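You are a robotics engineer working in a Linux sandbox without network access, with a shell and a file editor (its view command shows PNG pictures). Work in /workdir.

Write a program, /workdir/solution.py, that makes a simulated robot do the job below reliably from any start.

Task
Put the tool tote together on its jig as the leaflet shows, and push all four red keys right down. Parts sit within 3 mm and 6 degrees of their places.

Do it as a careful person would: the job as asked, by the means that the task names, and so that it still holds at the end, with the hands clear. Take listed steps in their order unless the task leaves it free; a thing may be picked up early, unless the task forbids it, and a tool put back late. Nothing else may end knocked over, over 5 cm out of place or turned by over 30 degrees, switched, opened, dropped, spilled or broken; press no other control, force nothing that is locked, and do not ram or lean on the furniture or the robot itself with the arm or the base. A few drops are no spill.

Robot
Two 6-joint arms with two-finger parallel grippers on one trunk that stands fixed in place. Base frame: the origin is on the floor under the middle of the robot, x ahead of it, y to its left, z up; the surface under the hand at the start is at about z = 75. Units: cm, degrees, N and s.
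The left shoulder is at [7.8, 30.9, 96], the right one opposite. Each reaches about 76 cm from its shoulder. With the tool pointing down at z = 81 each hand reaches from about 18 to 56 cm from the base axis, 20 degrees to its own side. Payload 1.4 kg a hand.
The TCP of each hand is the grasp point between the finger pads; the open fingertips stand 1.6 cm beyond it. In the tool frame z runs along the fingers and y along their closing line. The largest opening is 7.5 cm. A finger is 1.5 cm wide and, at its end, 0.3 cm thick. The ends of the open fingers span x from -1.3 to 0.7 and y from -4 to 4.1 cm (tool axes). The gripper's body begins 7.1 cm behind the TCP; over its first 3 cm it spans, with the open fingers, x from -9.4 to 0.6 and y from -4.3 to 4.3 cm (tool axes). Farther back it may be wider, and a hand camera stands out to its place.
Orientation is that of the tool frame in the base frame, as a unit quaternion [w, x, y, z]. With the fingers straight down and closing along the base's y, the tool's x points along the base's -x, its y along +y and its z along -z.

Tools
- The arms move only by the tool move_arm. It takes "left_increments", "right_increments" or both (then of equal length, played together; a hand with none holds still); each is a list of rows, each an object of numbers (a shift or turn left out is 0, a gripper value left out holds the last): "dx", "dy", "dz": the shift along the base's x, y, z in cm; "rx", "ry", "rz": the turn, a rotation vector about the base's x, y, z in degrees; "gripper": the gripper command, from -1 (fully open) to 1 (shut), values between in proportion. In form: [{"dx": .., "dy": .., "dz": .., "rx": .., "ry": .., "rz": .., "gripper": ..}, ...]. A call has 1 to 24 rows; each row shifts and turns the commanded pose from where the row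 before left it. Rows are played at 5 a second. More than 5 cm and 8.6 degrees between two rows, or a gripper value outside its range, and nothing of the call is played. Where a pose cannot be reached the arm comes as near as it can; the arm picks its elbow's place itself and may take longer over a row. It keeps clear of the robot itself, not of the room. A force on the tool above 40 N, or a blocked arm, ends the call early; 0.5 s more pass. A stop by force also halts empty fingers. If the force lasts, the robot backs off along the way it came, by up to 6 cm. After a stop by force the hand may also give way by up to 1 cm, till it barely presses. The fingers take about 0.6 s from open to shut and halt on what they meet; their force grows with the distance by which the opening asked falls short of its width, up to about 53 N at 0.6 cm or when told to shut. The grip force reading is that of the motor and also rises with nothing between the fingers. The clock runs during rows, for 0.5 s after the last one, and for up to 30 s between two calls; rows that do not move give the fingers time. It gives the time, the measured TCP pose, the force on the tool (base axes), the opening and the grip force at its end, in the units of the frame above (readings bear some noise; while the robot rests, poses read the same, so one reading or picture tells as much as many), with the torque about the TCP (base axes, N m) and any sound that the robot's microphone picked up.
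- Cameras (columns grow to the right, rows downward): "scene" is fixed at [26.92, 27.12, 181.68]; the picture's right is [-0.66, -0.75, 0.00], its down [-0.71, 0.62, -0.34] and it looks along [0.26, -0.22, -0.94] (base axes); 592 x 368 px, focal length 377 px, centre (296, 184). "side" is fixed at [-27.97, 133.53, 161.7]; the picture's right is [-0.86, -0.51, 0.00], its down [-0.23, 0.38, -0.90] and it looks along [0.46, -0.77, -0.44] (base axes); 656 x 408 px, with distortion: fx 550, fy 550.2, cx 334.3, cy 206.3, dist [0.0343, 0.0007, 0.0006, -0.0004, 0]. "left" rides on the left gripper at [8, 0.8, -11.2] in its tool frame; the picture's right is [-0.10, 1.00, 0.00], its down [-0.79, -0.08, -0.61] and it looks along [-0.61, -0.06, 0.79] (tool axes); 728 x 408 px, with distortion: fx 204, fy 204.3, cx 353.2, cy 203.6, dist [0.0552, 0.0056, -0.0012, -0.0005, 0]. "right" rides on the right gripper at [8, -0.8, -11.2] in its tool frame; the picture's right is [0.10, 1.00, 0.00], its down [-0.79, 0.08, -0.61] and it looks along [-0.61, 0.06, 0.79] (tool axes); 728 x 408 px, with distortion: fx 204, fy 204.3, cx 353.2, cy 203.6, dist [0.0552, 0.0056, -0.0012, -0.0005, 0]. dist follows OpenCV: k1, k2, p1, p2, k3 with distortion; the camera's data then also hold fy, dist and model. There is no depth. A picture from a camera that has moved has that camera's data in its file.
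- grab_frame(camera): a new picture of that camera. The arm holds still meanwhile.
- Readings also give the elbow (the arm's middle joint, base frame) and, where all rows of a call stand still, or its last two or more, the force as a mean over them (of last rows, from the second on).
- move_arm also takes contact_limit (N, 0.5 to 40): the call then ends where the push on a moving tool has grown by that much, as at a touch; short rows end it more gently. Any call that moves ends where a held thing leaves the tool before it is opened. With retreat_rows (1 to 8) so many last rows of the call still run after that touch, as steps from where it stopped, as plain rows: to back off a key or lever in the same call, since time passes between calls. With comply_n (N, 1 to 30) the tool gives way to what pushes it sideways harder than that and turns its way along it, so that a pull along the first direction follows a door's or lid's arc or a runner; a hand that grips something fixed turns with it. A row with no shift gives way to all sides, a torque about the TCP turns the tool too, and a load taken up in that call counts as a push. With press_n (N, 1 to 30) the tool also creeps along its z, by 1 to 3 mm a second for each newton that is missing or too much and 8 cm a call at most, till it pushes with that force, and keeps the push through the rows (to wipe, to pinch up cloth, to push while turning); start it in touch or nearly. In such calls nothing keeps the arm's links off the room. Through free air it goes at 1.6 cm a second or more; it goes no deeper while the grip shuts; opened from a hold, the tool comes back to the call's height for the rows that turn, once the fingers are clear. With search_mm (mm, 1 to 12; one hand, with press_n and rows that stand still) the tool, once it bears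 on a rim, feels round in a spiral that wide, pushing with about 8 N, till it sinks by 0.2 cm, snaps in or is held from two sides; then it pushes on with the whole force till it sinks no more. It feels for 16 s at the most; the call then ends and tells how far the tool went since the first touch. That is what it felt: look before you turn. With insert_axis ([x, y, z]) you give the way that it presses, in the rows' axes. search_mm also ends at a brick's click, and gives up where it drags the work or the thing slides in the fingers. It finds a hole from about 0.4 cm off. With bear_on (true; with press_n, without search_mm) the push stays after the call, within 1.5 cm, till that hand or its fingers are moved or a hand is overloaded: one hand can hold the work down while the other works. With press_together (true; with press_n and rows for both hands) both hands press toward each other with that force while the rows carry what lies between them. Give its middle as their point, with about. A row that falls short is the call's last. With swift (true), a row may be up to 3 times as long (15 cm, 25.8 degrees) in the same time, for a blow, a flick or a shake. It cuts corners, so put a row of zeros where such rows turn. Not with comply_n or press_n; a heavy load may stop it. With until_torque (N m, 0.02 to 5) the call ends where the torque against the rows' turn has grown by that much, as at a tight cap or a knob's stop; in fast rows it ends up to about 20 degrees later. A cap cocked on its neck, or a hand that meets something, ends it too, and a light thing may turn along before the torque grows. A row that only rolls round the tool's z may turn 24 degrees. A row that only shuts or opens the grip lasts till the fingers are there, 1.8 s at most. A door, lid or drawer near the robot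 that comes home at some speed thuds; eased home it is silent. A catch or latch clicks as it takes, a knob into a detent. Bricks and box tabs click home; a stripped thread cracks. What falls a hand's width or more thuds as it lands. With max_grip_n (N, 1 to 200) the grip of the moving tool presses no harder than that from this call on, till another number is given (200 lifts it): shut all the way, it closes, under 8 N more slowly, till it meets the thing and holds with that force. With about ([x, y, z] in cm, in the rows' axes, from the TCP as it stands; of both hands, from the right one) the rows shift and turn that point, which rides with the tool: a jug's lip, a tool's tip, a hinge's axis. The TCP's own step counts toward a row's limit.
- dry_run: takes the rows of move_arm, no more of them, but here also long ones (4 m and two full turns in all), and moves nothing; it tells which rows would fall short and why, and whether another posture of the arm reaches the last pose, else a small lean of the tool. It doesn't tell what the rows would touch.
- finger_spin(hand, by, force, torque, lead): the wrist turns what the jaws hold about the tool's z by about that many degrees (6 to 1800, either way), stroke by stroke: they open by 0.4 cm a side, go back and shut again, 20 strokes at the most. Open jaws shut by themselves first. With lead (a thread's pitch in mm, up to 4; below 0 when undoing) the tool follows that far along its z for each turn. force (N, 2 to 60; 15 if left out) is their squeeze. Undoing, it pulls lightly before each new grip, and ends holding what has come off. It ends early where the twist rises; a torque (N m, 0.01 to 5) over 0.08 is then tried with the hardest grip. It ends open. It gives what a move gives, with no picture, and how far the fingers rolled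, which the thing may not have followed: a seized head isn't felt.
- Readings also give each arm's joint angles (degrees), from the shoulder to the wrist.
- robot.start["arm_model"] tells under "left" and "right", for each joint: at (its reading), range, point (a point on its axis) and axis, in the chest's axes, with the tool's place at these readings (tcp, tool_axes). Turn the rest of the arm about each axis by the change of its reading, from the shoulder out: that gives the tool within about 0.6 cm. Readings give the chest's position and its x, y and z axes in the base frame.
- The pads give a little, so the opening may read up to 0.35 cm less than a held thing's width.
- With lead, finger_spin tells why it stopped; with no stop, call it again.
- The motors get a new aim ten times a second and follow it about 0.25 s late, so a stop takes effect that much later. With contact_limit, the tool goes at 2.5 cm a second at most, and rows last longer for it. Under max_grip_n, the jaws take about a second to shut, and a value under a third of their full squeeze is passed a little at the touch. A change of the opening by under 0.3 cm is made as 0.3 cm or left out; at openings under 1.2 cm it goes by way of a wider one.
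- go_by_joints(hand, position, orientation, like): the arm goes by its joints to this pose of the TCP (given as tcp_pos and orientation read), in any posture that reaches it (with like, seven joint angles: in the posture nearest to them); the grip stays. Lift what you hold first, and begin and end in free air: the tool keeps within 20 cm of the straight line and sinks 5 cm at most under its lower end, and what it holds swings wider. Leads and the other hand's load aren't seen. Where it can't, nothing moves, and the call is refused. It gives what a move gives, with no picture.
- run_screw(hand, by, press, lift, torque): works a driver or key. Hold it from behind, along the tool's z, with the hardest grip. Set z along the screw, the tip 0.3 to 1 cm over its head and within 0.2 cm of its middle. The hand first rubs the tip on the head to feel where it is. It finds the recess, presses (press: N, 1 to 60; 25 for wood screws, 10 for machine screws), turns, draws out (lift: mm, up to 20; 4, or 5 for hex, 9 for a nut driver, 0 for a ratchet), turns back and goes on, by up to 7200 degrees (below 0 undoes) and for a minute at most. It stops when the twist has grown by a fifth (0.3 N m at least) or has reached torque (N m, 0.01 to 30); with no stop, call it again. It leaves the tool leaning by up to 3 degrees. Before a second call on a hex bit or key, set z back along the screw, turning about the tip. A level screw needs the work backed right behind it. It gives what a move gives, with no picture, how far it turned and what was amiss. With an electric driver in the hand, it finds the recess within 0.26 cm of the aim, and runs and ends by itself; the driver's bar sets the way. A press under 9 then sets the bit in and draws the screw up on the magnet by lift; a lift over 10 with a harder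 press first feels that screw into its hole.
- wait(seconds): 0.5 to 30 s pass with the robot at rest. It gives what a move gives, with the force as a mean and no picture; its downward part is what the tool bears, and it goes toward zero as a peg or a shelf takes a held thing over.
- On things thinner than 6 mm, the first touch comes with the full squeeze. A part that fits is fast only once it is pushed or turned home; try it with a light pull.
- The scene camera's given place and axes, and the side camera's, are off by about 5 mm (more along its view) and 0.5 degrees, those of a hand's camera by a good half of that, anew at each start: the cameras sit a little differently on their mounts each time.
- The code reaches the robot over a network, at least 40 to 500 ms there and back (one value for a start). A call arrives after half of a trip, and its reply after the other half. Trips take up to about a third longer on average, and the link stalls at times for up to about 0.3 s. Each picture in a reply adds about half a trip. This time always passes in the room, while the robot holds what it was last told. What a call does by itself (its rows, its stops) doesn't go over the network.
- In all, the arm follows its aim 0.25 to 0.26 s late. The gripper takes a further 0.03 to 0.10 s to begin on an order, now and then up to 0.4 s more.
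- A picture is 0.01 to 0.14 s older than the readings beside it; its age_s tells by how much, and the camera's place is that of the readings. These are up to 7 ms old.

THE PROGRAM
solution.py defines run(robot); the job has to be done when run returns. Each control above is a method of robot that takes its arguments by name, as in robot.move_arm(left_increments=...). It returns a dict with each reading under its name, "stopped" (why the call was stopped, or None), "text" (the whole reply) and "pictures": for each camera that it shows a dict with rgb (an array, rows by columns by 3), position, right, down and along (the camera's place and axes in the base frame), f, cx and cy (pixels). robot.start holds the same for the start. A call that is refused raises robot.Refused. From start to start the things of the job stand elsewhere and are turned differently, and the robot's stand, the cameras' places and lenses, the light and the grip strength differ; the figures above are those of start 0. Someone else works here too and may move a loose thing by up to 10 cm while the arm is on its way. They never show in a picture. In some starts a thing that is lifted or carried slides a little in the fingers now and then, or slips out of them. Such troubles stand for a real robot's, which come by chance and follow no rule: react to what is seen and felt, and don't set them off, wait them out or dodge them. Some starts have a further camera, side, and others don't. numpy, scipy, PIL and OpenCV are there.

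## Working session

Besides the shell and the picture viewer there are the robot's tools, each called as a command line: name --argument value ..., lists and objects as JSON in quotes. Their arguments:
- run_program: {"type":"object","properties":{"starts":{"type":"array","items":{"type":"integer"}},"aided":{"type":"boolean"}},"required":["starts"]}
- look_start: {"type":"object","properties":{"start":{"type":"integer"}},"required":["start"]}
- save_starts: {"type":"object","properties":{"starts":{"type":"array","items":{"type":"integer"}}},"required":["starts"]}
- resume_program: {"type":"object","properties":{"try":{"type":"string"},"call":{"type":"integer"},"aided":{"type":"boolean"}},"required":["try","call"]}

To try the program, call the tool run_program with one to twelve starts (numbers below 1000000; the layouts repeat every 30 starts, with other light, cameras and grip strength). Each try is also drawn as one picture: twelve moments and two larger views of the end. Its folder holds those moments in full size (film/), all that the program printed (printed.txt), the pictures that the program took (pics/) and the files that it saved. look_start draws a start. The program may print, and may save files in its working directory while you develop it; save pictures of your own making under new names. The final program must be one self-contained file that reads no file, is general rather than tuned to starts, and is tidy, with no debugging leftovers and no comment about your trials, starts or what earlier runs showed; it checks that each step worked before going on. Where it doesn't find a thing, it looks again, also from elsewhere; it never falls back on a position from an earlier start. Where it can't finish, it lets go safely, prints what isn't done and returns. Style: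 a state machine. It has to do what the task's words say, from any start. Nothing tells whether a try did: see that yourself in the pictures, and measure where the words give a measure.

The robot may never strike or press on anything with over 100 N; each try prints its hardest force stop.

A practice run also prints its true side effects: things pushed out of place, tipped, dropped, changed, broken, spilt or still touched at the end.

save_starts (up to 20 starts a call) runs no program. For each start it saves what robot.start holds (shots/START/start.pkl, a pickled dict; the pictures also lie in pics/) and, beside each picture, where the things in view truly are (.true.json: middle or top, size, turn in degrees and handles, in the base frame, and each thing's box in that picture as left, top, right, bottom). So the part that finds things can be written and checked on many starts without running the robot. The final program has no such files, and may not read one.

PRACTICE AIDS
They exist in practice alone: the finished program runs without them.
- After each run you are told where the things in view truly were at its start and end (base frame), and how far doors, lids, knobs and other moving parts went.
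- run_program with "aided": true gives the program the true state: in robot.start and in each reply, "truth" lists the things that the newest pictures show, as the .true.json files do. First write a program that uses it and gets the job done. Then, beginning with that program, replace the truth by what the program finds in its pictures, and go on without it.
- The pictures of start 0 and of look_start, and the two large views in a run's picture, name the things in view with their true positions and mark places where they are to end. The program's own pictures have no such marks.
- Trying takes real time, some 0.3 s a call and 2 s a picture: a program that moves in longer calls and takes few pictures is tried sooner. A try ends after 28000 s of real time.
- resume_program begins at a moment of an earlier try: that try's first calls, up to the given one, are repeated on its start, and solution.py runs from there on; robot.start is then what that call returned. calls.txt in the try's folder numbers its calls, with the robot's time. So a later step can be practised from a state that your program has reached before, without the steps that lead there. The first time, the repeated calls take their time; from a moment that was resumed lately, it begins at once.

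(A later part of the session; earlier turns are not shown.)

run_program --starts '[206,207,208,209,210,211,212,214,215,217]'

```text
start 206: the program ran to its end; ended at 1627 s after 1015 calls; force stops 0; side effects: none; picture: runs/082_start206/film.png
truly, at the start (base frame, cm): tote end middle [56.5, -24.2, 83.4], turned -90.0 degrees; tote handle middle [50.5, 39.0, 76.9], turned 0.0 degrees; tote end middle [56.5, 20.2, 83.4], turned 90.0 degrees; tenon key middle [47.1, 35.6, 76.8], turned 160.0 degrees; tote side middle [51.5, -32.0, 78.6], turned 0.0 degrees; tenon key middle [33.4, 30.4, 76.8], turned -103.0 degrees; tote side middle [51.5, -38.0, 78.6], turned 180.0 degrees; tenon key middle [46.4, 22.8, 76.8], turned -155.0 degrees; tote divider middle [56.5, 27.0, 78.5], turned 0.0 degrees; tenon key middle [38.9, 15.2, 76.8], turned 95.0 degrees; tote divider middle [56.5, 32.5, 78.5], turned 0.0 degrees; tote bottom middle [51.5, -2.0, 78.7], turned -90.0 degrees; tool tote jig board middle [49.0, -2.0, 77.2], turned -90.0 degrees
truly, at the end (base frame, cm): tote end middle [51.4, -12.8, 83.4], turned -90.0 degrees; tote handle middle [51.4, -2.1, 88.3], turned -90.0 degrees; tote end middle [51.5, 8.7, 83.4], turned 90.0 degrees; tenon key middle [51.4, 10.1, 88.9], turned -90.0 degrees; tote side middle [46.4, -2.0, 82.4], turned 90.0 degrees; tenon key middle [51.5, 10.2, 79.7], turned -90.0 degrees; tote side middle [56.4, -2.1, 82.4], turned -90.0 degrees; tenon key middle [51.3, -14.2, 88.9], turned 90.0 degrees; tote divider middle [51.4, -5.5, 82.3], turned 0.0 degrees; tenon key middle [51.4, -14.3, 79.7], turned 90.0 degrees; tote divider middle [51.5, 1.5, 82.3], turned 0.0 degrees
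handle, fetch: the fingers did not close on the handle
handle, carry_over: the left arm was stopped: stopped in row 12 (left hand): the held thing left the tool; the commanded pose is now the measured one
right key of the handle, seat_key: no clear way for the right arm
The tote is together, with all four keys down.

start 207: the program ran to its end; ended at 1332 s after 920 calls; force stops 0; side effects: none; picture: runs/082_start207/film.png
truly, at the start (base frame, cm): tote end middle [56.5, -19.2, 83.4], turned -90.0 degrees; tote handle middle [50.5, 44.0, 76.9], turned 0.0 degrees; tote end middle [56.5, 25.2, 83.4], turned 90.0 degrees; tenon key middle [35.4, 39.4, 76.8], turned 59.0 degrees; tote side middle [51.5, -27.0, 78.6], turned 0.0 degrees; tenon key middle [36.7, 32.7, 76.8], turned -69.0 degrees; tote side middle [51.5, -33.0, 78.6], turned 180.0 degrees; tenon key middle [44.9, 28.1, 76.8], turned -116.0 degrees; tote divider middle [56.5, 32.0, 78.5], turned 0.0 degrees; tenon key middle [33.9, 26.0, 76.8], turned -83.0 degrees; tote divider middle [56.5, 37.5, 78.5], turned 0.0 degrees; tote bottom middle [51.5, 3.0, 78.7], turned -90.0 degrees; tool tote jig board middle [49.0, 3.0, 77.2], turned -90.0 degrees
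truly, at the end (base frame, cm): tote end middle [51.4, -7.8, 83.4], turned -90.0 degrees; tote handle middle [51.4, 2.9, 88.3], turned -90.0 degrees; tote end middle [51.5, 13.7, 83.4], turned 90.0 degrees; tenon key middle [51.4, -9.3, 79.7], turned 90.0 degrees; tote side middle [46.4, 3.0, 82.4], turned 90.0 degrees; tenon key middle [51.5, 15.2, 79.7], turned -90.0 degrees; tote side middle [56.4, 2.9, 82.4], turned -90.0 degrees; tenon key middle [51.5, 15.1, 88.9], turned -90.0 degrees; tote divider middle [51.4, -0.6, 82.3], turned 0.0 degrees; tenon key middle [51.4, -9.2, 88.9], turned 89.0 degrees; tote divider middle [51.4, 6.4, 82.3], turned 0.0 degrees
right key of the bottom, fetch: the key is no longer where it was
right divider, fit_divider: the divider does not go in
left key of the handle, fetch: the fingers did not close on the key
The tote is together, with all four keys down.

start 208: the program ran to its end; ended at 1362 s after 894 calls; force stops 0; side effects: none; picture: runs/082_start208/film.png
truly, at the start (base frame, cm): tote end middle [51.5, -24.2, 83.4], turned -90.0 degrees; tote handle middle [44.8, 40.6, 76.9], turned -1.0 degrees; tote end middle [51.5, 20.2, 83.4], turned 90.0 degrees; tenon key middle [41.3, 35.2, 76.8], turned 123.0 degrees; tote side middle [46.5, -32.0, 78.6], turned 0.0 degrees; tenon key middle [31.5, 24.2, 76.8], turned 19.0 degrees; tote side middle [46.5, -38.0, 78.6], turned 180.0 degrees; tenon key middle [42.4, 22.2, 76.8], turned 114.0 degrees; tote divider middle [51.5, 27.0, 78.5], turned 0.0 degrees; tenon key middle [33.7, 12.1, 76.8], turned -47.0 degrees; tote divider middle [51.5, 32.5, 78.5], turned 0.0 degrees; tote bottom middle [46.5, -2.0, 78.7], turned -90.0 degrees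; tool tote jig board middle [44.0, -2.0, 77.2], turned -90.0 degrees
truly, at the end (base frame, cm): tote end middle [46.5, -12.8, 83.4], turned -90.0 degrees; tote handle middle [46.5, -2.1, 88.3], turned -90.0 degrees; tote end middle [46.5, 8.7, 83.4], turned 90.0 degrees; tenon key middle [46.5, 10.1, 88.9], turned -90.0 degrees; tote side middle [41.5, -2.0, 82.4], turned 90.0 degrees; tenon key middle [46.5, -14.3, 79.7], turned 90.0 degrees; tote side middle [51.5, -2.0, 82.4], turned -90.0 degrees; tenon key middle [46.5, -14.2, 88.9], turned 91.0 degrees; tote divider middle [46.6, -5.5, 82.3], turned 0.0 degrees; tenon key middle [46.5, 10.2, 79.7], turned -90.0 degrees; tote divider middle [46.5, 1.5, 82.3], turned 0.0 degrees
right end, carry_over: something holds the right arm back
right end, carry_over: something holds the right arm back
right end, carry_over: something holds the right arm back
right end, recover: the end has slid in the fingers
right key of the handle, fetch: the fingers did not close on the key
The tote is together, with all four keys down.

start 209: the program ran to its end; ended at 1154 s after 809 calls; force stops 0; side effects: none; picture: runs/082_start209/film.png
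truly, at the start (base frame, cm): tote end middle [51.5, -24.2, 83.4], turned -90.0 degrees; tote handle middle [45.5, 39.0, 76.9], turned 0.0 degrees; tote end middle [51.5, 20.2, 83.4], turned 90.0 degrees; tenon key middle [38.3, 42.7, 76.8], turned 37.0 degrees; tote side middle [46.5, -32.0, 78.6], turned 0.0 degrees; tenon key middle [32.0, 28.7, 76.8], turned 136.0 degrees; tote side middle [46.5, -38.0, 78.6], turned 180.0 degrees; tenon key middle [30.1, 24.0, 76.8], turned -85.0 degrees; tote divider middle [51.5, 27.0, 78.5], turned 0.0 degrees; tenon key middle [40.5, 18.0, 76.8], turned -98.0 degrees; tote divider middle [51.5, 32.5, 78.5], turned 0.0 degrees; tote bottom middle [46.5, -2.0, 78.7], turned -90.0 degrees; tool tote jig board middle [44.0, -2.0, 77.2], turned -90.0 degrees
truly, at the end (base frame, cm): tote end middle [46.6, -12.8, 83.4], turned -90.0 degrees; tote handle middle [46.6, -2.1, 88.3], turned -90.0 degrees; tote end middle [46.6, 8.7, 83.4], turned 90.0 degrees; tenon key middle [46.6, 10.1, 88.9], turned -90.0 degrees; tote side middle [41.6, -2.0, 82.4], turned 90.0 degrees; tenon key middle [46.6, -14.3, 88.9], turned 91.0 degrees; tote side middle [51.6, -2.0, 82.4], turned -90.0 degrees; tenon key middle [46.6, -14.3, 79.7], turned 90.0 degrees; tote divider middle [46.5, -5.6, 82.3], turned 0.0 degrees; tenon key middle [46.6, 10.2, 79.7], turned -90.0 degrees; tote divider middle [46.6, 1.4, 82.3], turned 0.0 degrees
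The tote is together, with all four keys down.

start 210: the program ran to its end; ended at 1220 s after 874 calls; force stops 0; side effects: none; picture: runs/082_start210/film.png
truly, at the start (base frame, cm): tote end middle [56.5, -29.2, 83.4], turned -90.0 degrees; tote handle middle [50.5, 38.5, 76.9], turned -172.0 degrees; tote end middle [56.5, 15.2, 83.4], turned 90.0 degrees; tenon key middle [46.9, 28.2, 76.8], turned -107.0 degrees; tote side middle [51.5, -37.0, 78.6], turned 0.0 degrees; tenon key middle [45.8, 20.2, 76.8], turned 57.0 degrees; tote side middle [51.5, -43.0, 78.6], turned 180.0 degrees; tenon key middle [47.5, 14.7, 76.8], turned -30.0 degrees; tote divider middle [56.5, 22.0, 78.5], turned 0.0 degrees; tenon key middle [39.6, 7.3, 76.8], turned 135.0 degrees; tote divider middle [56.5, 27.5, 78.5], turned 0.0 degrees; tote bottom middle [51.5, -7.0, 78.7], turned -90.0 degrees; tool tote jig board middle [49.0, -7.0, 77.2], turned -90.0 degrees
truly, at the end (base frame, cm): tote end middle [51.4, -17.7, 83.4], turned -90.0 degrees; tote handle middle [51.5, -7.0, 88.3], turned 90.0 degrees; tote end middle [51.6, 3.8, 83.4], turned 90.0 degrees; tenon key middle [51.5, -19.2, 79.7], turned 90.0 degrees; tote side middle [46.5, -6.9, 82.4], turned 90.0 degrees; tenon key middle [51.4, -19.1, 88.9], turned 90.0 degrees; tote side middle [56.5, -7.0, 82.4], turned -90.0 degrees; tenon key middle [51.6, 5.2, 79.7], turned -90.0 degrees; tote divider middle [51.5, -10.5, 82.3], turned 0.0 degrees; tenon key middle [51.5, 5.2, 88.9], turned -90.0 degrees; tote divider middle [51.5, -3.5, 82.3], turned 0.0 degrees
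The tote is together, with all four keys down.

start 211: the program ran to its end; ended at 1215 s after 838 calls; force stops 0; side effects: none; picture: runs/082_start211/film.png
truly, at the start (base frame, cm): tote end middle [51.5, -24.2, 83.4], turned -90.0 degrees; tote handle middle [45.5, 39.0, 76.9], turned 0.0 degrees; tote end middle [51.5, 20.2, 83.4], turned 90.0 degrees; tenon key middle [29.9, 27.5, 76.8], turned 20.0 degrees; tote side middle [46.5, -32.0, 78.6], turned 0.0 degrees; tenon key middle [42.1, 24.4, 76.8], turned -148.0 degrees; tote side middle [46.5, -38.0, 78.6], turned 180.0 degrees; tenon key middle [28.0, 21.2, 76.8], turned -2.0 degrees; tote divider middle [51.5, 27.0, 78.5], turned 0.0 degrees; tenon key middle [36.8, 7.2, 76.8], turned 80.0 degrees; tote divider middle [51.5, 32.5, 78.5], turned 0.0 degrees; tote bottom middle [46.5, -2.0, 78.7], turned -90.0 degrees; tool tote jig board middle [44.0, -2.0, 77.2], turned -90.0 degrees
truly, at the end (base frame, cm): tote end middle [46.3, -12.7, 83.4], turned -91.0 degrees; tote handle middle [46.5, -1.9, 88.3], turned -91.0 degrees; tote end middle [46.6, 8.8, 83.4], turned 89.0 degrees; tenon key middle [46.6, 10.2, 79.7], turned -91.0 degrees; tote side middle [41.5, -1.9, 82.4], turned 89.0 degrees; tenon key middle [46.4, -14.0, 88.9], turned 90.0 degrees; tote side middle [51.5, -2.0, 82.4], turned -91.0 degrees; tenon key middle [46.6, 10.3, 88.9], turned -91.0 degrees; tote divider middle [46.4, -5.5, 82.3], turned -1.0 degrees; tenon key middle [46.4, -14.2, 79.7], turned 89.0 degrees; tote divider middle [46.4, 1.5, 82.3], turned -1.0 degrees
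The tote is together, with all four keys down.

start 212: the program ran to its end; ended at 1384 s after 852 calls; force stops 0; side effects: none; picture: runs/082_start212/film.png
truly, at the start (base frame, cm): tote end middle [56.5, -24.2, 83.4], turned -90.0 degrees; tote handle middle [42.5, 43.7, 76.9], turned 7.0 degrees; tote end middle [56.5, 20.2, 83.4], turned 90.0 degrees; tenon key middle [44.4, 30.6, 76.8], turned 97.0 degrees; tote side middle [51.5, -32.0, 78.6], turned 0.0 degrees; tenon key middle [33.4, 23.8, 76.8], turned -81.0 degrees; tote side middle [51.5, -38.0, 78.6], turned 180.0 degrees; tenon key middle [33.0, 20.3, 76.8], turned -11.0 degrees; tote divider middle [56.5, 27.0, 78.5], turned 0.0 degrees; tenon key middle [39.5, 15.2, 76.8], turned 86.0 degrees; tote divider middle [56.5, 32.5, 78.5], turned 0.0 degrees; tote bottom middle [51.5, -2.0, 78.7], turned -90.0 degrees; tool tote jig board middle [49.0, -2.0, 77.2], turned -90.0 degrees
truly, at the end (base frame, cm): tote end middle [51.5, -12.8, 83.4], turned -90.0 degrees; tote handle middle [51.6, -2.1, 88.3], turned -90.0 degrees; tote end middle [51.6, 8.8, 83.4], turned 90.0 degrees; tenon key middle [51.5, -14.2, 79.7], turned 90.0 degrees; tote side middle [46.6, -2.0, 82.4], turned 90.0 degrees; tenon key middle [51.6, 10.2, 79.7], turned -90.0 degrees; tote side middle [56.6, -2.0, 82.4], turned -90.0 degrees; tenon key middle [51.5, -14.2, 88.9], turned 90.0 degrees; tote divider middle [51.5, -5.5, 82.3], turned 0.0 degrees; tenon key middle [51.6, 10.2, 88.9], turned -90.0 degrees; tote divider middle [51.5, 1.5, 82.3], turned 0.0 degrees
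The tote is together, with all four keys down.

start 214: the program ran to its end; ended at 1499 s after 837 calls; force stops 0; side effects: none; picture: runs/082_start214/film.png
truly, at the start (base frame, cm): tote end middle [56.5, -24.2, 83.4], turned -90.0 degrees; tote handle middle [50.5, 39.0, 76.9], turned 0.0 degrees; tote end middle [56.5, 20.2, 83.4], turned 90.0 degrees; tenon key middle [45.9, 34.6, 76.8], turned -13.0 degrees; tote side middle [51.5, -32.0, 78.6], turned 0.0 degrees; tenon key middle [33.4, 23.9, 76.8], turned -99.0 degrees; tote side middle [51.5, -38.0, 78.6], turned 180.0 degrees; tenon key middle [41.5, 22.1, 78.9], turned -90.0 degrees; tote divider middle [56.5, 27.0, 78.5], turned 0.0 degrees; tenon key middle [45.7, 19.8, 76.8], turned 135.0 degrees; tote divider middle [56.5, 32.5, 78.5], turned 0.0 degrees; tote bottom middle [51.5, -2.0, 78.7], turned -90.0 degrees; tool tote jig board middle [49.0, -2.0, 77.2], turned -90.0 degrees
truly, at the end (base frame, cm): tote end middle [51.4, -12.8, 83.4], turned -90.0 degrees; tote handle middle [51.5, -2.1, 88.3], turned -90.0 degrees; tote end middle [51.5, 8.8, 83.4], turned 90.0 degrees; tenon key middle [51.3, -14.2, 79.7], turned 90.0 degrees; tote side middle [46.4, -2.0, 82.4], turned 90.0 degrees; tenon key middle [51.5, 10.2, 79.7], turned -90.0 degrees; tote side middle [56.4, -2.1, 82.4], turned -90.0 degrees; tenon key middle [51.5, 10.2, 88.9], turned -90.0 degrees; tote divider middle [51.5, -5.6, 82.3], turned 0.0 degrees; tenon key middle [51.4, -14.3, 88.9], turned 90.0 degrees; tote divider middle [51.4, 1.4, 82.3], turned 0.0 degrees
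The tote is together, with all four keys down.

start 215: the program ran to its end; ended at 1222 s after 828 calls; force stops 0; side effects: none; picture: runs/082_start215/film.png
truly, at the start (base frame, cm): tote end middle [51.5, -24.2, 83.4], turned -90.0 degrees; tote handle middle [45.7, 44.1, 76.9], turned 35.0 degrees; tote end middle [51.5, 20.2, 83.4], turned 90.0 degrees; tenon key middle [46.6, 30.1, 76.8], turned 178.0 degrees; tote side middle [46.5, -32.0, 78.6], turned 0.0 degrees; tenon key middle [36.5, 26.9, 78.9], turned -90.0 degrees; tote side middle [46.5, -38.0, 78.6], turned 180.0 degrees; tenon key middle [27.3, 24.3, 76.8], turned -167.0 degrees; tote divider middle [51.5, 27.0, 78.5], turned 0.0 degrees; tenon key middle [31.7, 20.3, 76.8], turned 16.0 degrees; tote divider middle [51.5, 32.5, 78.5], turned 0.0 degrees
truly, at the end (base frame, cm): tote end middle [46.5, -12.7, 83.4], turned -90.0 degrees; tote handle middle [46.5, -1.9, 88.3], turned -90.0 degrees; tote end middle [46.5, 8.9, 83.4], turned 90.0 degrees; tenon key middle [46.5, -14.1, 79.7], turned 90.0 degrees; tote side middle [41.5, -1.8, 82.4], turned 90.0 degrees; tenon key middle [46.5, 10.3, 88.9], turned -90.0 degrees; tote side middle [51.6, -1.8, 82.4], turned -90.0 degrees; tenon key middle [46.6, -14.1, 88.9], turned 90.0 degrees; tote divider middle [46.6, -5.3, 82.3], turned 0.0 degrees; tenon key middle [46.6, 10.3, 79.7], turned -90.0 degrees; tote divider middle [46.6, 1.7, 82.3], turned 0.0 degrees
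The tote is together, with all four keys down.

start 217: the program ran to its end; ended at 1324 s after 894 calls; force stops 0; side effects: none; picture: runs/082_start217/film.png
truly, at the start (base frame, cm): tote end middle [51.5, -24.2, 83.4], turned -90.0 degrees; tote handle middle [48.3, 44.4, 76.9], turned 145.0 degrees; tote end middle [51.5, 20.2, 83.4], turned 90.0 degrees; tenon key middle [30.8, 28.6, 76.8], turned -109.0 degrees; tote side middle [46.5, -32.0, 78.6], turned 0.0 degrees; tenon key middle [39.2, 25.6, 76.8], turned -86.0 degrees; tote side middle [46.5, -38.0, 78.6], turned 180.0 degrees; tenon key middle [31.2, 21.9, 76.8], turned 91.0 degrees; tote divider middle [51.5, 27.0, 78.5], turned 0.0 degrees; tenon key middle [26.8, 18.5, 76.8], turned -9.0 degrees; tote divider middle [51.5, 32.5, 78.5], turned 0.0 degrees; tote bottom middle [46.5, -2.0, 78.7], turned -90.0 degrees; tool tote jig board middle [44.0, -2.0, 77.2], turned -90.0 degrees
truly, at the end (base frame, cm): tote end middle [46.4, -12.7, 83.4], turned -90.0 degrees; tote handle middle [46.5, -2.0, 88.3], turned 90.0 degrees; tote end middle [46.5, 8.8, 83.4], turned 90.0 degrees; tenon key middle [46.5, 10.2, 79.7], turned -90.0 degrees; tote side middle [41.5, -1.9, 82.4], turned 90.0 degrees; tenon key middle [46.5, -14.1, 88.9], turned 90.0 degrees; tote side middle [51.5, -1.9, 82.4], turned -90.0 degrees; tenon key middle [46.5, -14.2, 79.7], turned 90.0 degrees; tote divider middle [46.5, -5.4, 82.3], turned 0.0 degrees; tenon key middle [46.5, 10.2, 88.9], turned -90.0 degrees; tote divider middle [46.5, 1.6, 82.3], turned 0.0 degrees
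left divider, fit_divider: the divider does not go in
handle, carry_over: the left arm was stopped: stopped in row 5 (left hand): the held thing left the tool; the commanded pose is now the measured one
The tote is together, with all four keys down.
```

```bash
cd /workdir && sync; sed -n 60,175p runs/082_start208/calls.txt | awk '{printf "%s:%s:%s  ",$1,$2,substr($4,1,4)} NR%8==0{print ""}'; echo; ls runs/082_start208/pics | head -120 | grep png | tr '\n' ' '; ls runs/082_start208/film
```

```text
60:83.6:move  61:85.1:move  62:88.2:move  63:88.4:grab  64:89.0:grab  65:91.0:move  66:94.1:move  67:95.7:move  
68:98.8:move  69:99.0:grab  70:99.6:grab  71:101.0:move  72:102.1:move  73:104.0:move  74:104.2:grab  75:104.9:grab  
76:105.8:dry_  77:107.5:move  78:113.0:move  79:113.2:dry_  80:114.5:move  81:116.7:move  82:117.8:move  83:117.9:grab  
84:121.2:move  85:121.4:grab  86:122.8:move  87:123.9:move  88:125.4:move  89:125.6:grab  90:126.2:dry_  91:127.7:move  
92:129.2:move  93:130.1:go_b  94:131.0:move  95:131.3:dry_  96:131.5:dry_  97:137.0:move  98:140.2:move  99:140.3:grab  
100:140.9:grab  101:141.5:dry_  102:147.0:move  103:150.1:move  104:150.3:dry_  105:151.4:move  106:152.4:go_b  107:153.3:move  
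108:153.6:dry_  109:153.8:dry_  110:159.3:move  111:161.4:move  112:161.6:grab  113:163.1:grab  114:163.8:dry_  115:169.3:move  
116:171.3:move  117:171.6:dry_  118:172.7:move  119:173.6:go_b  120:174.6:move  121:174.8:dry_  122:175.0:dry_  123:180.5:move  
124:182.8:move  125:183.0:grab  126:184.6:grab  127:185.8:move  128:186.0:grab  129:186.7:grab  130:187.6:dry_  131:193.1:move  
132:195.4:move  133:195.6:dry_  134:198.0:move  135:199.6:move  136:201.7:move  137:201.9:grab  138:204.6:move  139:204.8:grab  
140:206.0:move  141:206.9:move  142:208.1:move  143:210.4:move  144:210.6:grab  145:212.1:move  146:213.6:move  147:213.8:grab  
148:214.4:dry_  149:215.5:move  150:217.2:move  151:218.7:move  152:218.9:dry_  153:219.1:dry_  154:224.6:move  155:226.2:move  
156:226.4:grab  157:226.9:grab  158:228.5:move  159:228.7:grab  160:229.3:grab  161:230.6:move  162:230.8:grab  163:231.3:grab  
164:232.6:move  165:233.5:move  166:233.7:grab  167:234.3:grab  168:236.2:move  169:237.7:move  170:240.9:move  171:241.1:grab  
172:241.6:grab  173:243.6:move  174:245.1:move  175:248.2:move  
000_left.png 000_right.png 000_scene.png 000_side.png 004_scene.png 007_right.png 011_right.png 017_left.png 021_left.png 022_left.png 026_left.png 030_left.png 033_left.png 036_left.png 040_left.png 053_right.png 054_left.png 056_right.png 057_left.png 063_right.png 064_left.png 071_right.png 072_left.png 077_right.png 078_left.png 084_right.png 085_left.png 090_left.png 091_right.png 101_right.png 104_right.png 108_right.png 120_left.png 121_right.png 135_left.png 136_right.png 150_left.png 151_right.png 153_left.png 154_right.png 163_right.png 166_right.png 171_right.png 174_right.png 184_left.png 185_right.png 188_left.png 189_right.png 191_left.png 192_right.png 195_left.png 196_right.png 201_left.png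 202_right.png 210_left.png 211_right.png 215_left.png 216_right.png 220_right.png 221_left.png 00_0s.png
01_46s.png
02_81s.png
03_137s.png
04_227s.png
05_314s.png
06_489s.png
07_644s.png
08_797s.png
09_984s.png
10_1157s.png
11_1362s.png
```

View /workdir/runs/082_start208/film.png

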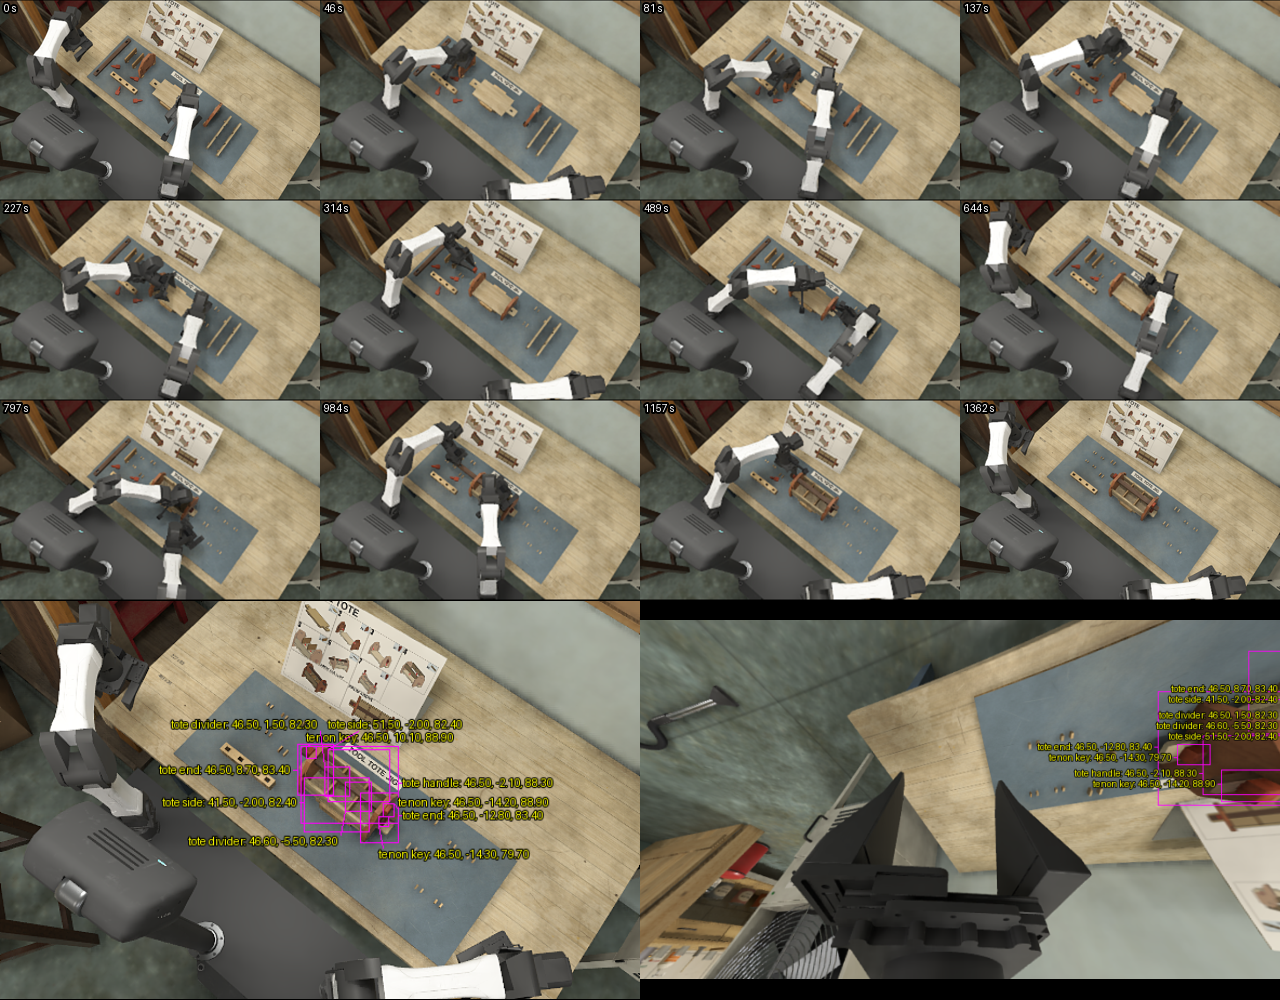

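```bash
cd /workdir && python - <<'E'
import cv2,numpy as np
d='runs/082_start208/pics/'
ims=[]
for n in ['104_right','108_right','120_left','121_right','135_left','136_right','150_left','153_left']:
    im=cv2.imread(d+n+'.png')[::-1,::-1].copy(); cv2.putText(im,n,(5,20),0,.7,(0,255,255),2); ims.append(im)
cv2.imwrite('v/s208.png',np.vstack([np.hstack(ims[i:i+2]) for i in range(0,8,2)]))
E
```

```text
(no output)
```

View /workdir/v/s208.png

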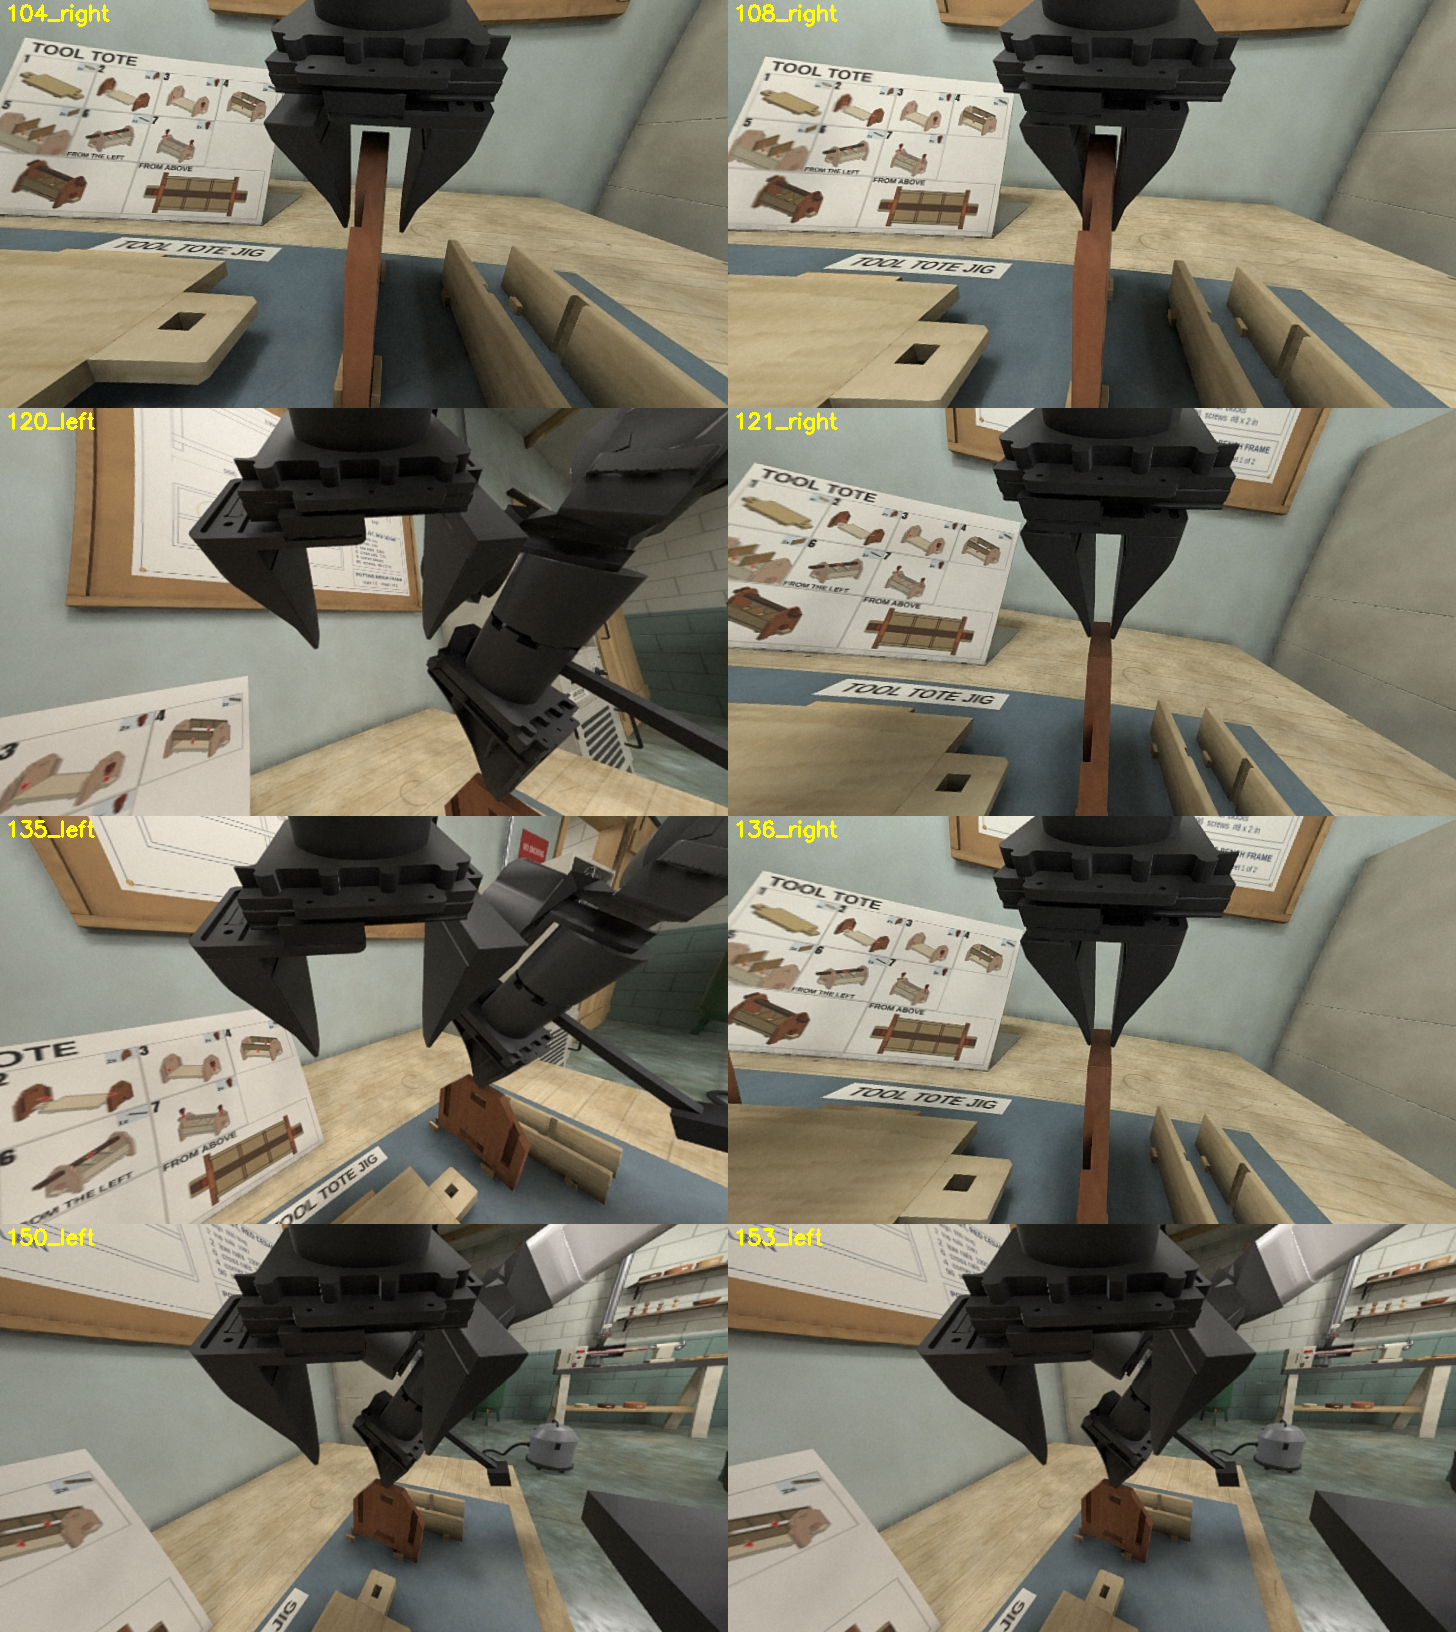

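```bash
cd /workdir && cat src/55_finder.py; grep -n "SLID" src/*.py; cat runs/070_start92/printed.txt; grep -l "carry_over: something holds" runs/*/printed.txt; grep -l "slid in the fingers" runs/*/printed.txt | xargs grep -H "slid in" | grep -v key | cut -c1-120
```

```text
# How far a part may have moved between the pads, in their axes; a key can also sit a little askew.
SLID = spread((0.5, 0.02, 0.5), (0.3, 6, 0.5))
KEY_SLID = spread((0.5, 0.02, 0.5), (2, 6, 2))


def unrest(world, part, frame):
    """How far a part may be from a guess that has it lying level, in its own axes: more so if it may lean on something."""
    points = carry(frame, part.shape.outline)
    leans = (np.abs(points[:, :2] - BOARD_MIDDLE) > BOARD_REACH).any() or world.gaps(points, [part, world.fixed[0]]).min() < 0.3
    upward, lengthwise = frame[2, :3] ** 2, np.eye(3)[(part.shape.high - part.shape.low).argmax()]
    tilts = np.where(lengthwise, 15, 5) if leans else 1
    return spread(1.5 * (1 - upward) + (0.3 if leans else 0.05) * upward, tilts * (1 - upward) + 8 * upward)


class Finder:
    """Looks in one picture for a part whose place is not known, by its colour and its silhouette."""

    def __init__(self, world, arm, view, part):
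        self.world, self.view, self.part, self.shape = world, view, part, part.shape
        self.eye, self.solids = view.pose[:3, 3], world.solids(arm, part)
        self.alike = view.looks_like(part.shape.material).astype(np.uint8)
        self.explained = view.blind_spot([solid for solid in self.solids if solid[0].material == self.shape.material]) > 0
        self.explained |= view.blind_spot(world.hand_solids(arm)) > 1
        self.probes = part.shape.outline[::len(part.shape.outline) // 70 + 1]
        self.depth = self.off_colour = None

    def on_level(self, rays, height):
        return self.eye + rays * ((height - self.eye[2]) / np.minimum(rays[:, 2:], -1e-3))

    def patches(self, near):
        """Pixels of each unexplained patch of the right colour over the work area, the likeliest first."""
        mask = cv2.morphologyEx(self.alike * ~self.explained, cv2.MORPH_OPEN, np.ones((3, 3)))
        labels, found = cv2.connectedComponents(mask)[1], []
        for label in np.flatnonzero(np.bincount(labels.ravel())[1:] > 30) + 1:
            pixels = np.argwhere(labels == label)[:, ::-1].astype(float)
            rays = self.view.rays(pixels)
            spots = self.on_level(rays, 1.0)
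            rim = (-0.5, -0.5) if self.shape.material in ("pine", "beech") else (4, 12)
            inside = (np.abs(spots[:, :2] - BOARD_MIDDLE) < BOARD_REACH + rim).all(1)
            inside &= np.linalg.norm(spots - self.eye, axis=1) < 45
            distances = np.zeros(1) if near is None else np.linalg.norm(np.cross(near - self.eye, rays), axis=1)
            if self.part.holder:
                inside = distances < np.linalg.norm(self.shape.high - self.shape.low) / 2 + 5
            distance = distances.min()
            if inside.sum() > 30 and distance < 2:
                found.append((inside.sum() / (0.3 + distance), pixels[inside]))
        return [pixels for _, pixels in sorted(found, key=lambda entry: -entry[0])[:4]]

    def score(self, rays, frames):
        """The share of the rays that each pose covers, less what it puts where the part cannot be."""
        origins = np.repeat(carry(inverse(frames), self.eye[None]), len(rays), axis=1)
        directions = rays @ frames[:, :3, :3]
        covered = np.isfinite(self.shape.cast(origins.reshape(-1, 3), directions.reshape(-1, 3))[0])
        points = carry(frames, self.probes)
        pixels = self.view.project(points)
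        shows = sample(self.depth, pixels / 4) > np.linalg.norm(points - self.eye, axis=-1) - 0.4
        wrong = np.where(shows & self.view.contains(pixels), sample(self.off_colour, pixels), 0.1)
        sunk = np.minimum(-self.world.gaps(points, enough=0), 0.5)
        return covered.reshape(len(frames), -1).mean(1) - 2 * wrong.mean(1) - 4 * sunk.mean(1)

    def overlaps(self, patch, frames):
        """What each pose's silhouette shares with the patch, over what the two cover together."""
        extent = np.vstack([patch, self.view.project(carry(frames, self.probes)).reshape(-1, 2)])
        low, high = np.clip([extent.min(0) - 2, extent.max(0) + 2], 0, self.view.size - 1).astype(int)
        stride = int(np.sqrt(np.prod(high - low) / 8000)) + 1
        pixels = np.mgrid[low[0]:high[0] + 1:stride, low[1]:high[1] + 1:stride].reshape(2, -1).T
        pixels = pixels[~self.explained[pixels[:, 1], pixels[:, 0]]]
        rays, alike = self.view.rays(pixels.astype(float)), self.alike[pixels[:, 1], pixels[:, 0]] > 0
        own = alike & (cKDTree(patch).query(pixels, distance_upper_bound=2)[0] < 2)
        depth = cast(self.solids, self.eye, rays)[0]
        hits = np.array([cast([(self.shape, frame)], self.eye, rays)[0] < depth + 0.2 for frame in frames])
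        return (hits & alike).sum(1) / np.maximum((hits | own).sum(1), 1)

    def stretch(self, patch, start, sigmas):
        """Adjusts a pose until its silhouette reaches as far as the patch does, in every direction."""
        def flatten(points):
            local = carry(inverse(self.view.pose), points)
            return local[:, :2] / np.maximum(local[:, 2:], 1e-3) * self.view.focal

        def misfit(step):
            beyond = (flatten(carry(start @ twist(step * sigmas), points)) @ directions).max(0) - reach.max(0) - 0.5
            return np.r_[np.where(cut_off, np.minimum(beyond, 0), beyond), step]

        points, flat = np.vstack(self.shape.corners), flatten(self.eye + self.view.rays(patch))
        angles = np.arange(24) * 15 * DEG
        directions = np.linalg.inv(np.linalg.cholesky(np.cov(flat.T) + np.eye(2))).T @ [np.cos(angles), np.sin(angles)]
        directions /= np.linalg.norm(directions, axis=0)
        reach = flat @ directions
        tips = patch[reach.argmax(0)]
        cut_off = ~self.view.contains(tips, 3) | (sample(self.depth, tips / 4) < np.linalg.norm(start[:3, 3] - self.eye) - 4)
        return start @ twist(least_squares(misfit, np.zeros(6), bounds=(-3, 3), loss="soft_l1", max_nfev=25).x * sigmas)

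    def slides(self, patch):
        """Poses that could account for a patch if the part has sunk and swung between the pads."""
        pads, rays = self.part.holder.pose @ CONTACT, self.view.rays(patch[::len(patch) // 160 + 1])
        downhill, held = pads[:3, 1] * pads[2, 1] - Z, inverse(pads) @ self.part.pose
        for fall in np.array([0, 0.15, 0.3]) * min(np.linalg.norm(self.shape.high - self.shape.low), 18):
            yield climb(lambda drawn: self.score(rays, drawn @ held), shift(fall * downhill) @ pads,
                        np.diag((2 * SLID) ** 2), 4, 120) @ held, 0

    def guesses(self, patch):
        """Poses that could account for a patch, each with a bonus for being likely."""
        middle = (self.shape.low + self.shape.high) / 2
        size = np.linalg.norm(self.shape.high - middle)
        headings = spin("z", np.linspace(0, 2 * np.pi, int(9 * size), endpoint=False))
        all_rays = self.view.rays(patch)
        rays = all_rays[::len(patch) // 160 + 1]
        sigmas = spread((0.3, 0.3, 0.01), (0.1, 0.1, 20 / size))
        for k, rest in enumerate(KINDS[self.part.name].rests):
            spots = self.on_level(all_rays, carry(rest, middle[None])[0, 2])
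            spots = spots[np.unique(np.floor(spots[:, :2] / (0.4 + size / 25)), axis=0, return_index=True)[1]]
            centred = pose(rest[:3, :3]) @ shift(-middle)
            frames = (shift(spots[::len(spots) // 70 + 1])[:, None] @ headings).reshape(-1, 4, 4)
            scores = np.concatenate([self.score(rays[::3], batch @ centred)
                                     for batch in np.array_split(frames, len(frames) // 1500 + 1)])
            first = frames[scores.argmax()]
            second = frames[(scores - (frames[:, :3, 0] @ first[:3, 0] > 0.7)).argmax()]
            for start in (first, second):
                found = climb(lambda drawn: self.score(rays, drawn @ centred), start, np.diag(sigmas ** 2), 3, 120)
                yield found @ centred, 0.03 * (k == 0)
                yield self.stretch(patch, found @ centred, unrest(self.world, self.part, found @ centred)), 0.03 * (k == 0)
        yield self.part.last_rest, 0.1
        if self.part.name == "key":
            yield from ((shift(RACK[0], RACK[1] + y, 3 - KEY_NECK), 0.05) for y in POCKETS)

    def candidates(self, near=None):
        """Up to three different poses that fit the likeliest patch, each with its merit."""
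        for patch in self.patches(near):
            if self.depth is None:
                grid = self.view.grid(4)
                depth = cast(self.solids, self.eye, self.view.rays(grid.reshape(-1, 2)))[0].reshape(grid.shape[:2])
                self.depth = cv2.erode(np.minimum(depth, 999).astype(np.float32), np.ones((2, 2)))
                self.off_colour = np.clip(cv2.distanceTransform(1 - self.alike, cv2.DIST_L2, 3) / 3 - 0.25, 0, 1)
            frames, bonuses = map(np.array, zip(*(self.slides if self.part.holder else self.guesses)(patch)))
            merits, found = self.overlaps(patch, frames) + bonuses, []
            for k in np.argsort(-merits):
                alike = [frames[k] @ turn for turn in KINDS[self.part.name].turns]
                if merits[k] > max(0.35, merits.max() - 0.15) and all(
                        np.abs(apart(frame, other) / spread(0.6, 15)).max() > 1 for frame in alike for other, _ in found):
                    found.append((frames[k], merits[k]))
            if found:
                return found[:3]
        return []
src/55_finder.py:4:SLID = spread((0.5, 0.02, 0.5), (0.3, 6, 0.5))
src/55_finder.py:5:KEY_SLID = spread((0.5, 0.02, 0.5), (2, 6, 2))
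src/55_finder.py:101:                        np.diag((2 * SLID) ** 2), 4, 120) @ held, 0
src/70_skills.py:199:            self.world.recapture(eye, view, part, KEY_SLID if part.name == "key" else SLID, arm.pose @ CONTACT,
left end, carry_over: something holds the left arm back
left end, recover: the end has slid in the fingers
handle, check_fit: the handle is not in its place
The tote is together, with all four keys down.
runs/035_start19/printed.txt
runs/037_start19/printed.txt
runs/070_start92/printed.txt
runs/082_start208/printed.txt
runs/037_start19/printed.txt:left end, recover: the end has slid in the fingers
runs/038_start19/printed.txt:left end, recover: the end has slid in the fingers
runs/047_start16/printed.txt:near side, fit_side: the side has slid in the fingers
runs/063_start77/printed.txt:right end, fit_end: the end has slid in the fingers
runs/070_start92/printed.txt:left end, recover: the end has slid in the fingers
runs/082_start208/printed.txt:right end, recover: the end has slid in the fingers
```

```bash
cd /workdir && md5sum solution.py final_v3.py dev/tote.py && wc -l solution.py && ls runs | tail -5 && grep -n -i -E "open\(|pickle|truth|imwrite|\.save\(|debug|start [0-9]|trial" solution.py | head -20; sync
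```

```text
4b0ef1d07affcfc34b89be0c136aa2f6  solution.py
4b0ef1d07affcfc34b89be0c136aa2f6  final_v3.py
4b0ef1d07affcfc34b89be0c136aa2f6  dev/tote.py
2379 solution.py
082_start211
082_start212
082_start214
082_start215
082_start217
1178:        before, enough = self.save(), POOR_FIT
1196:        before, shares = self.save(), view.shares
1203:                outcomes.append((view.shares.get(part, 0), self.save(), view.shares))
1752:        before, outcomes = world.save(), []
1757:                outcomes.append((merit + 0.7 * view.shares.get(part, 0), world.save(), view.shares))
```

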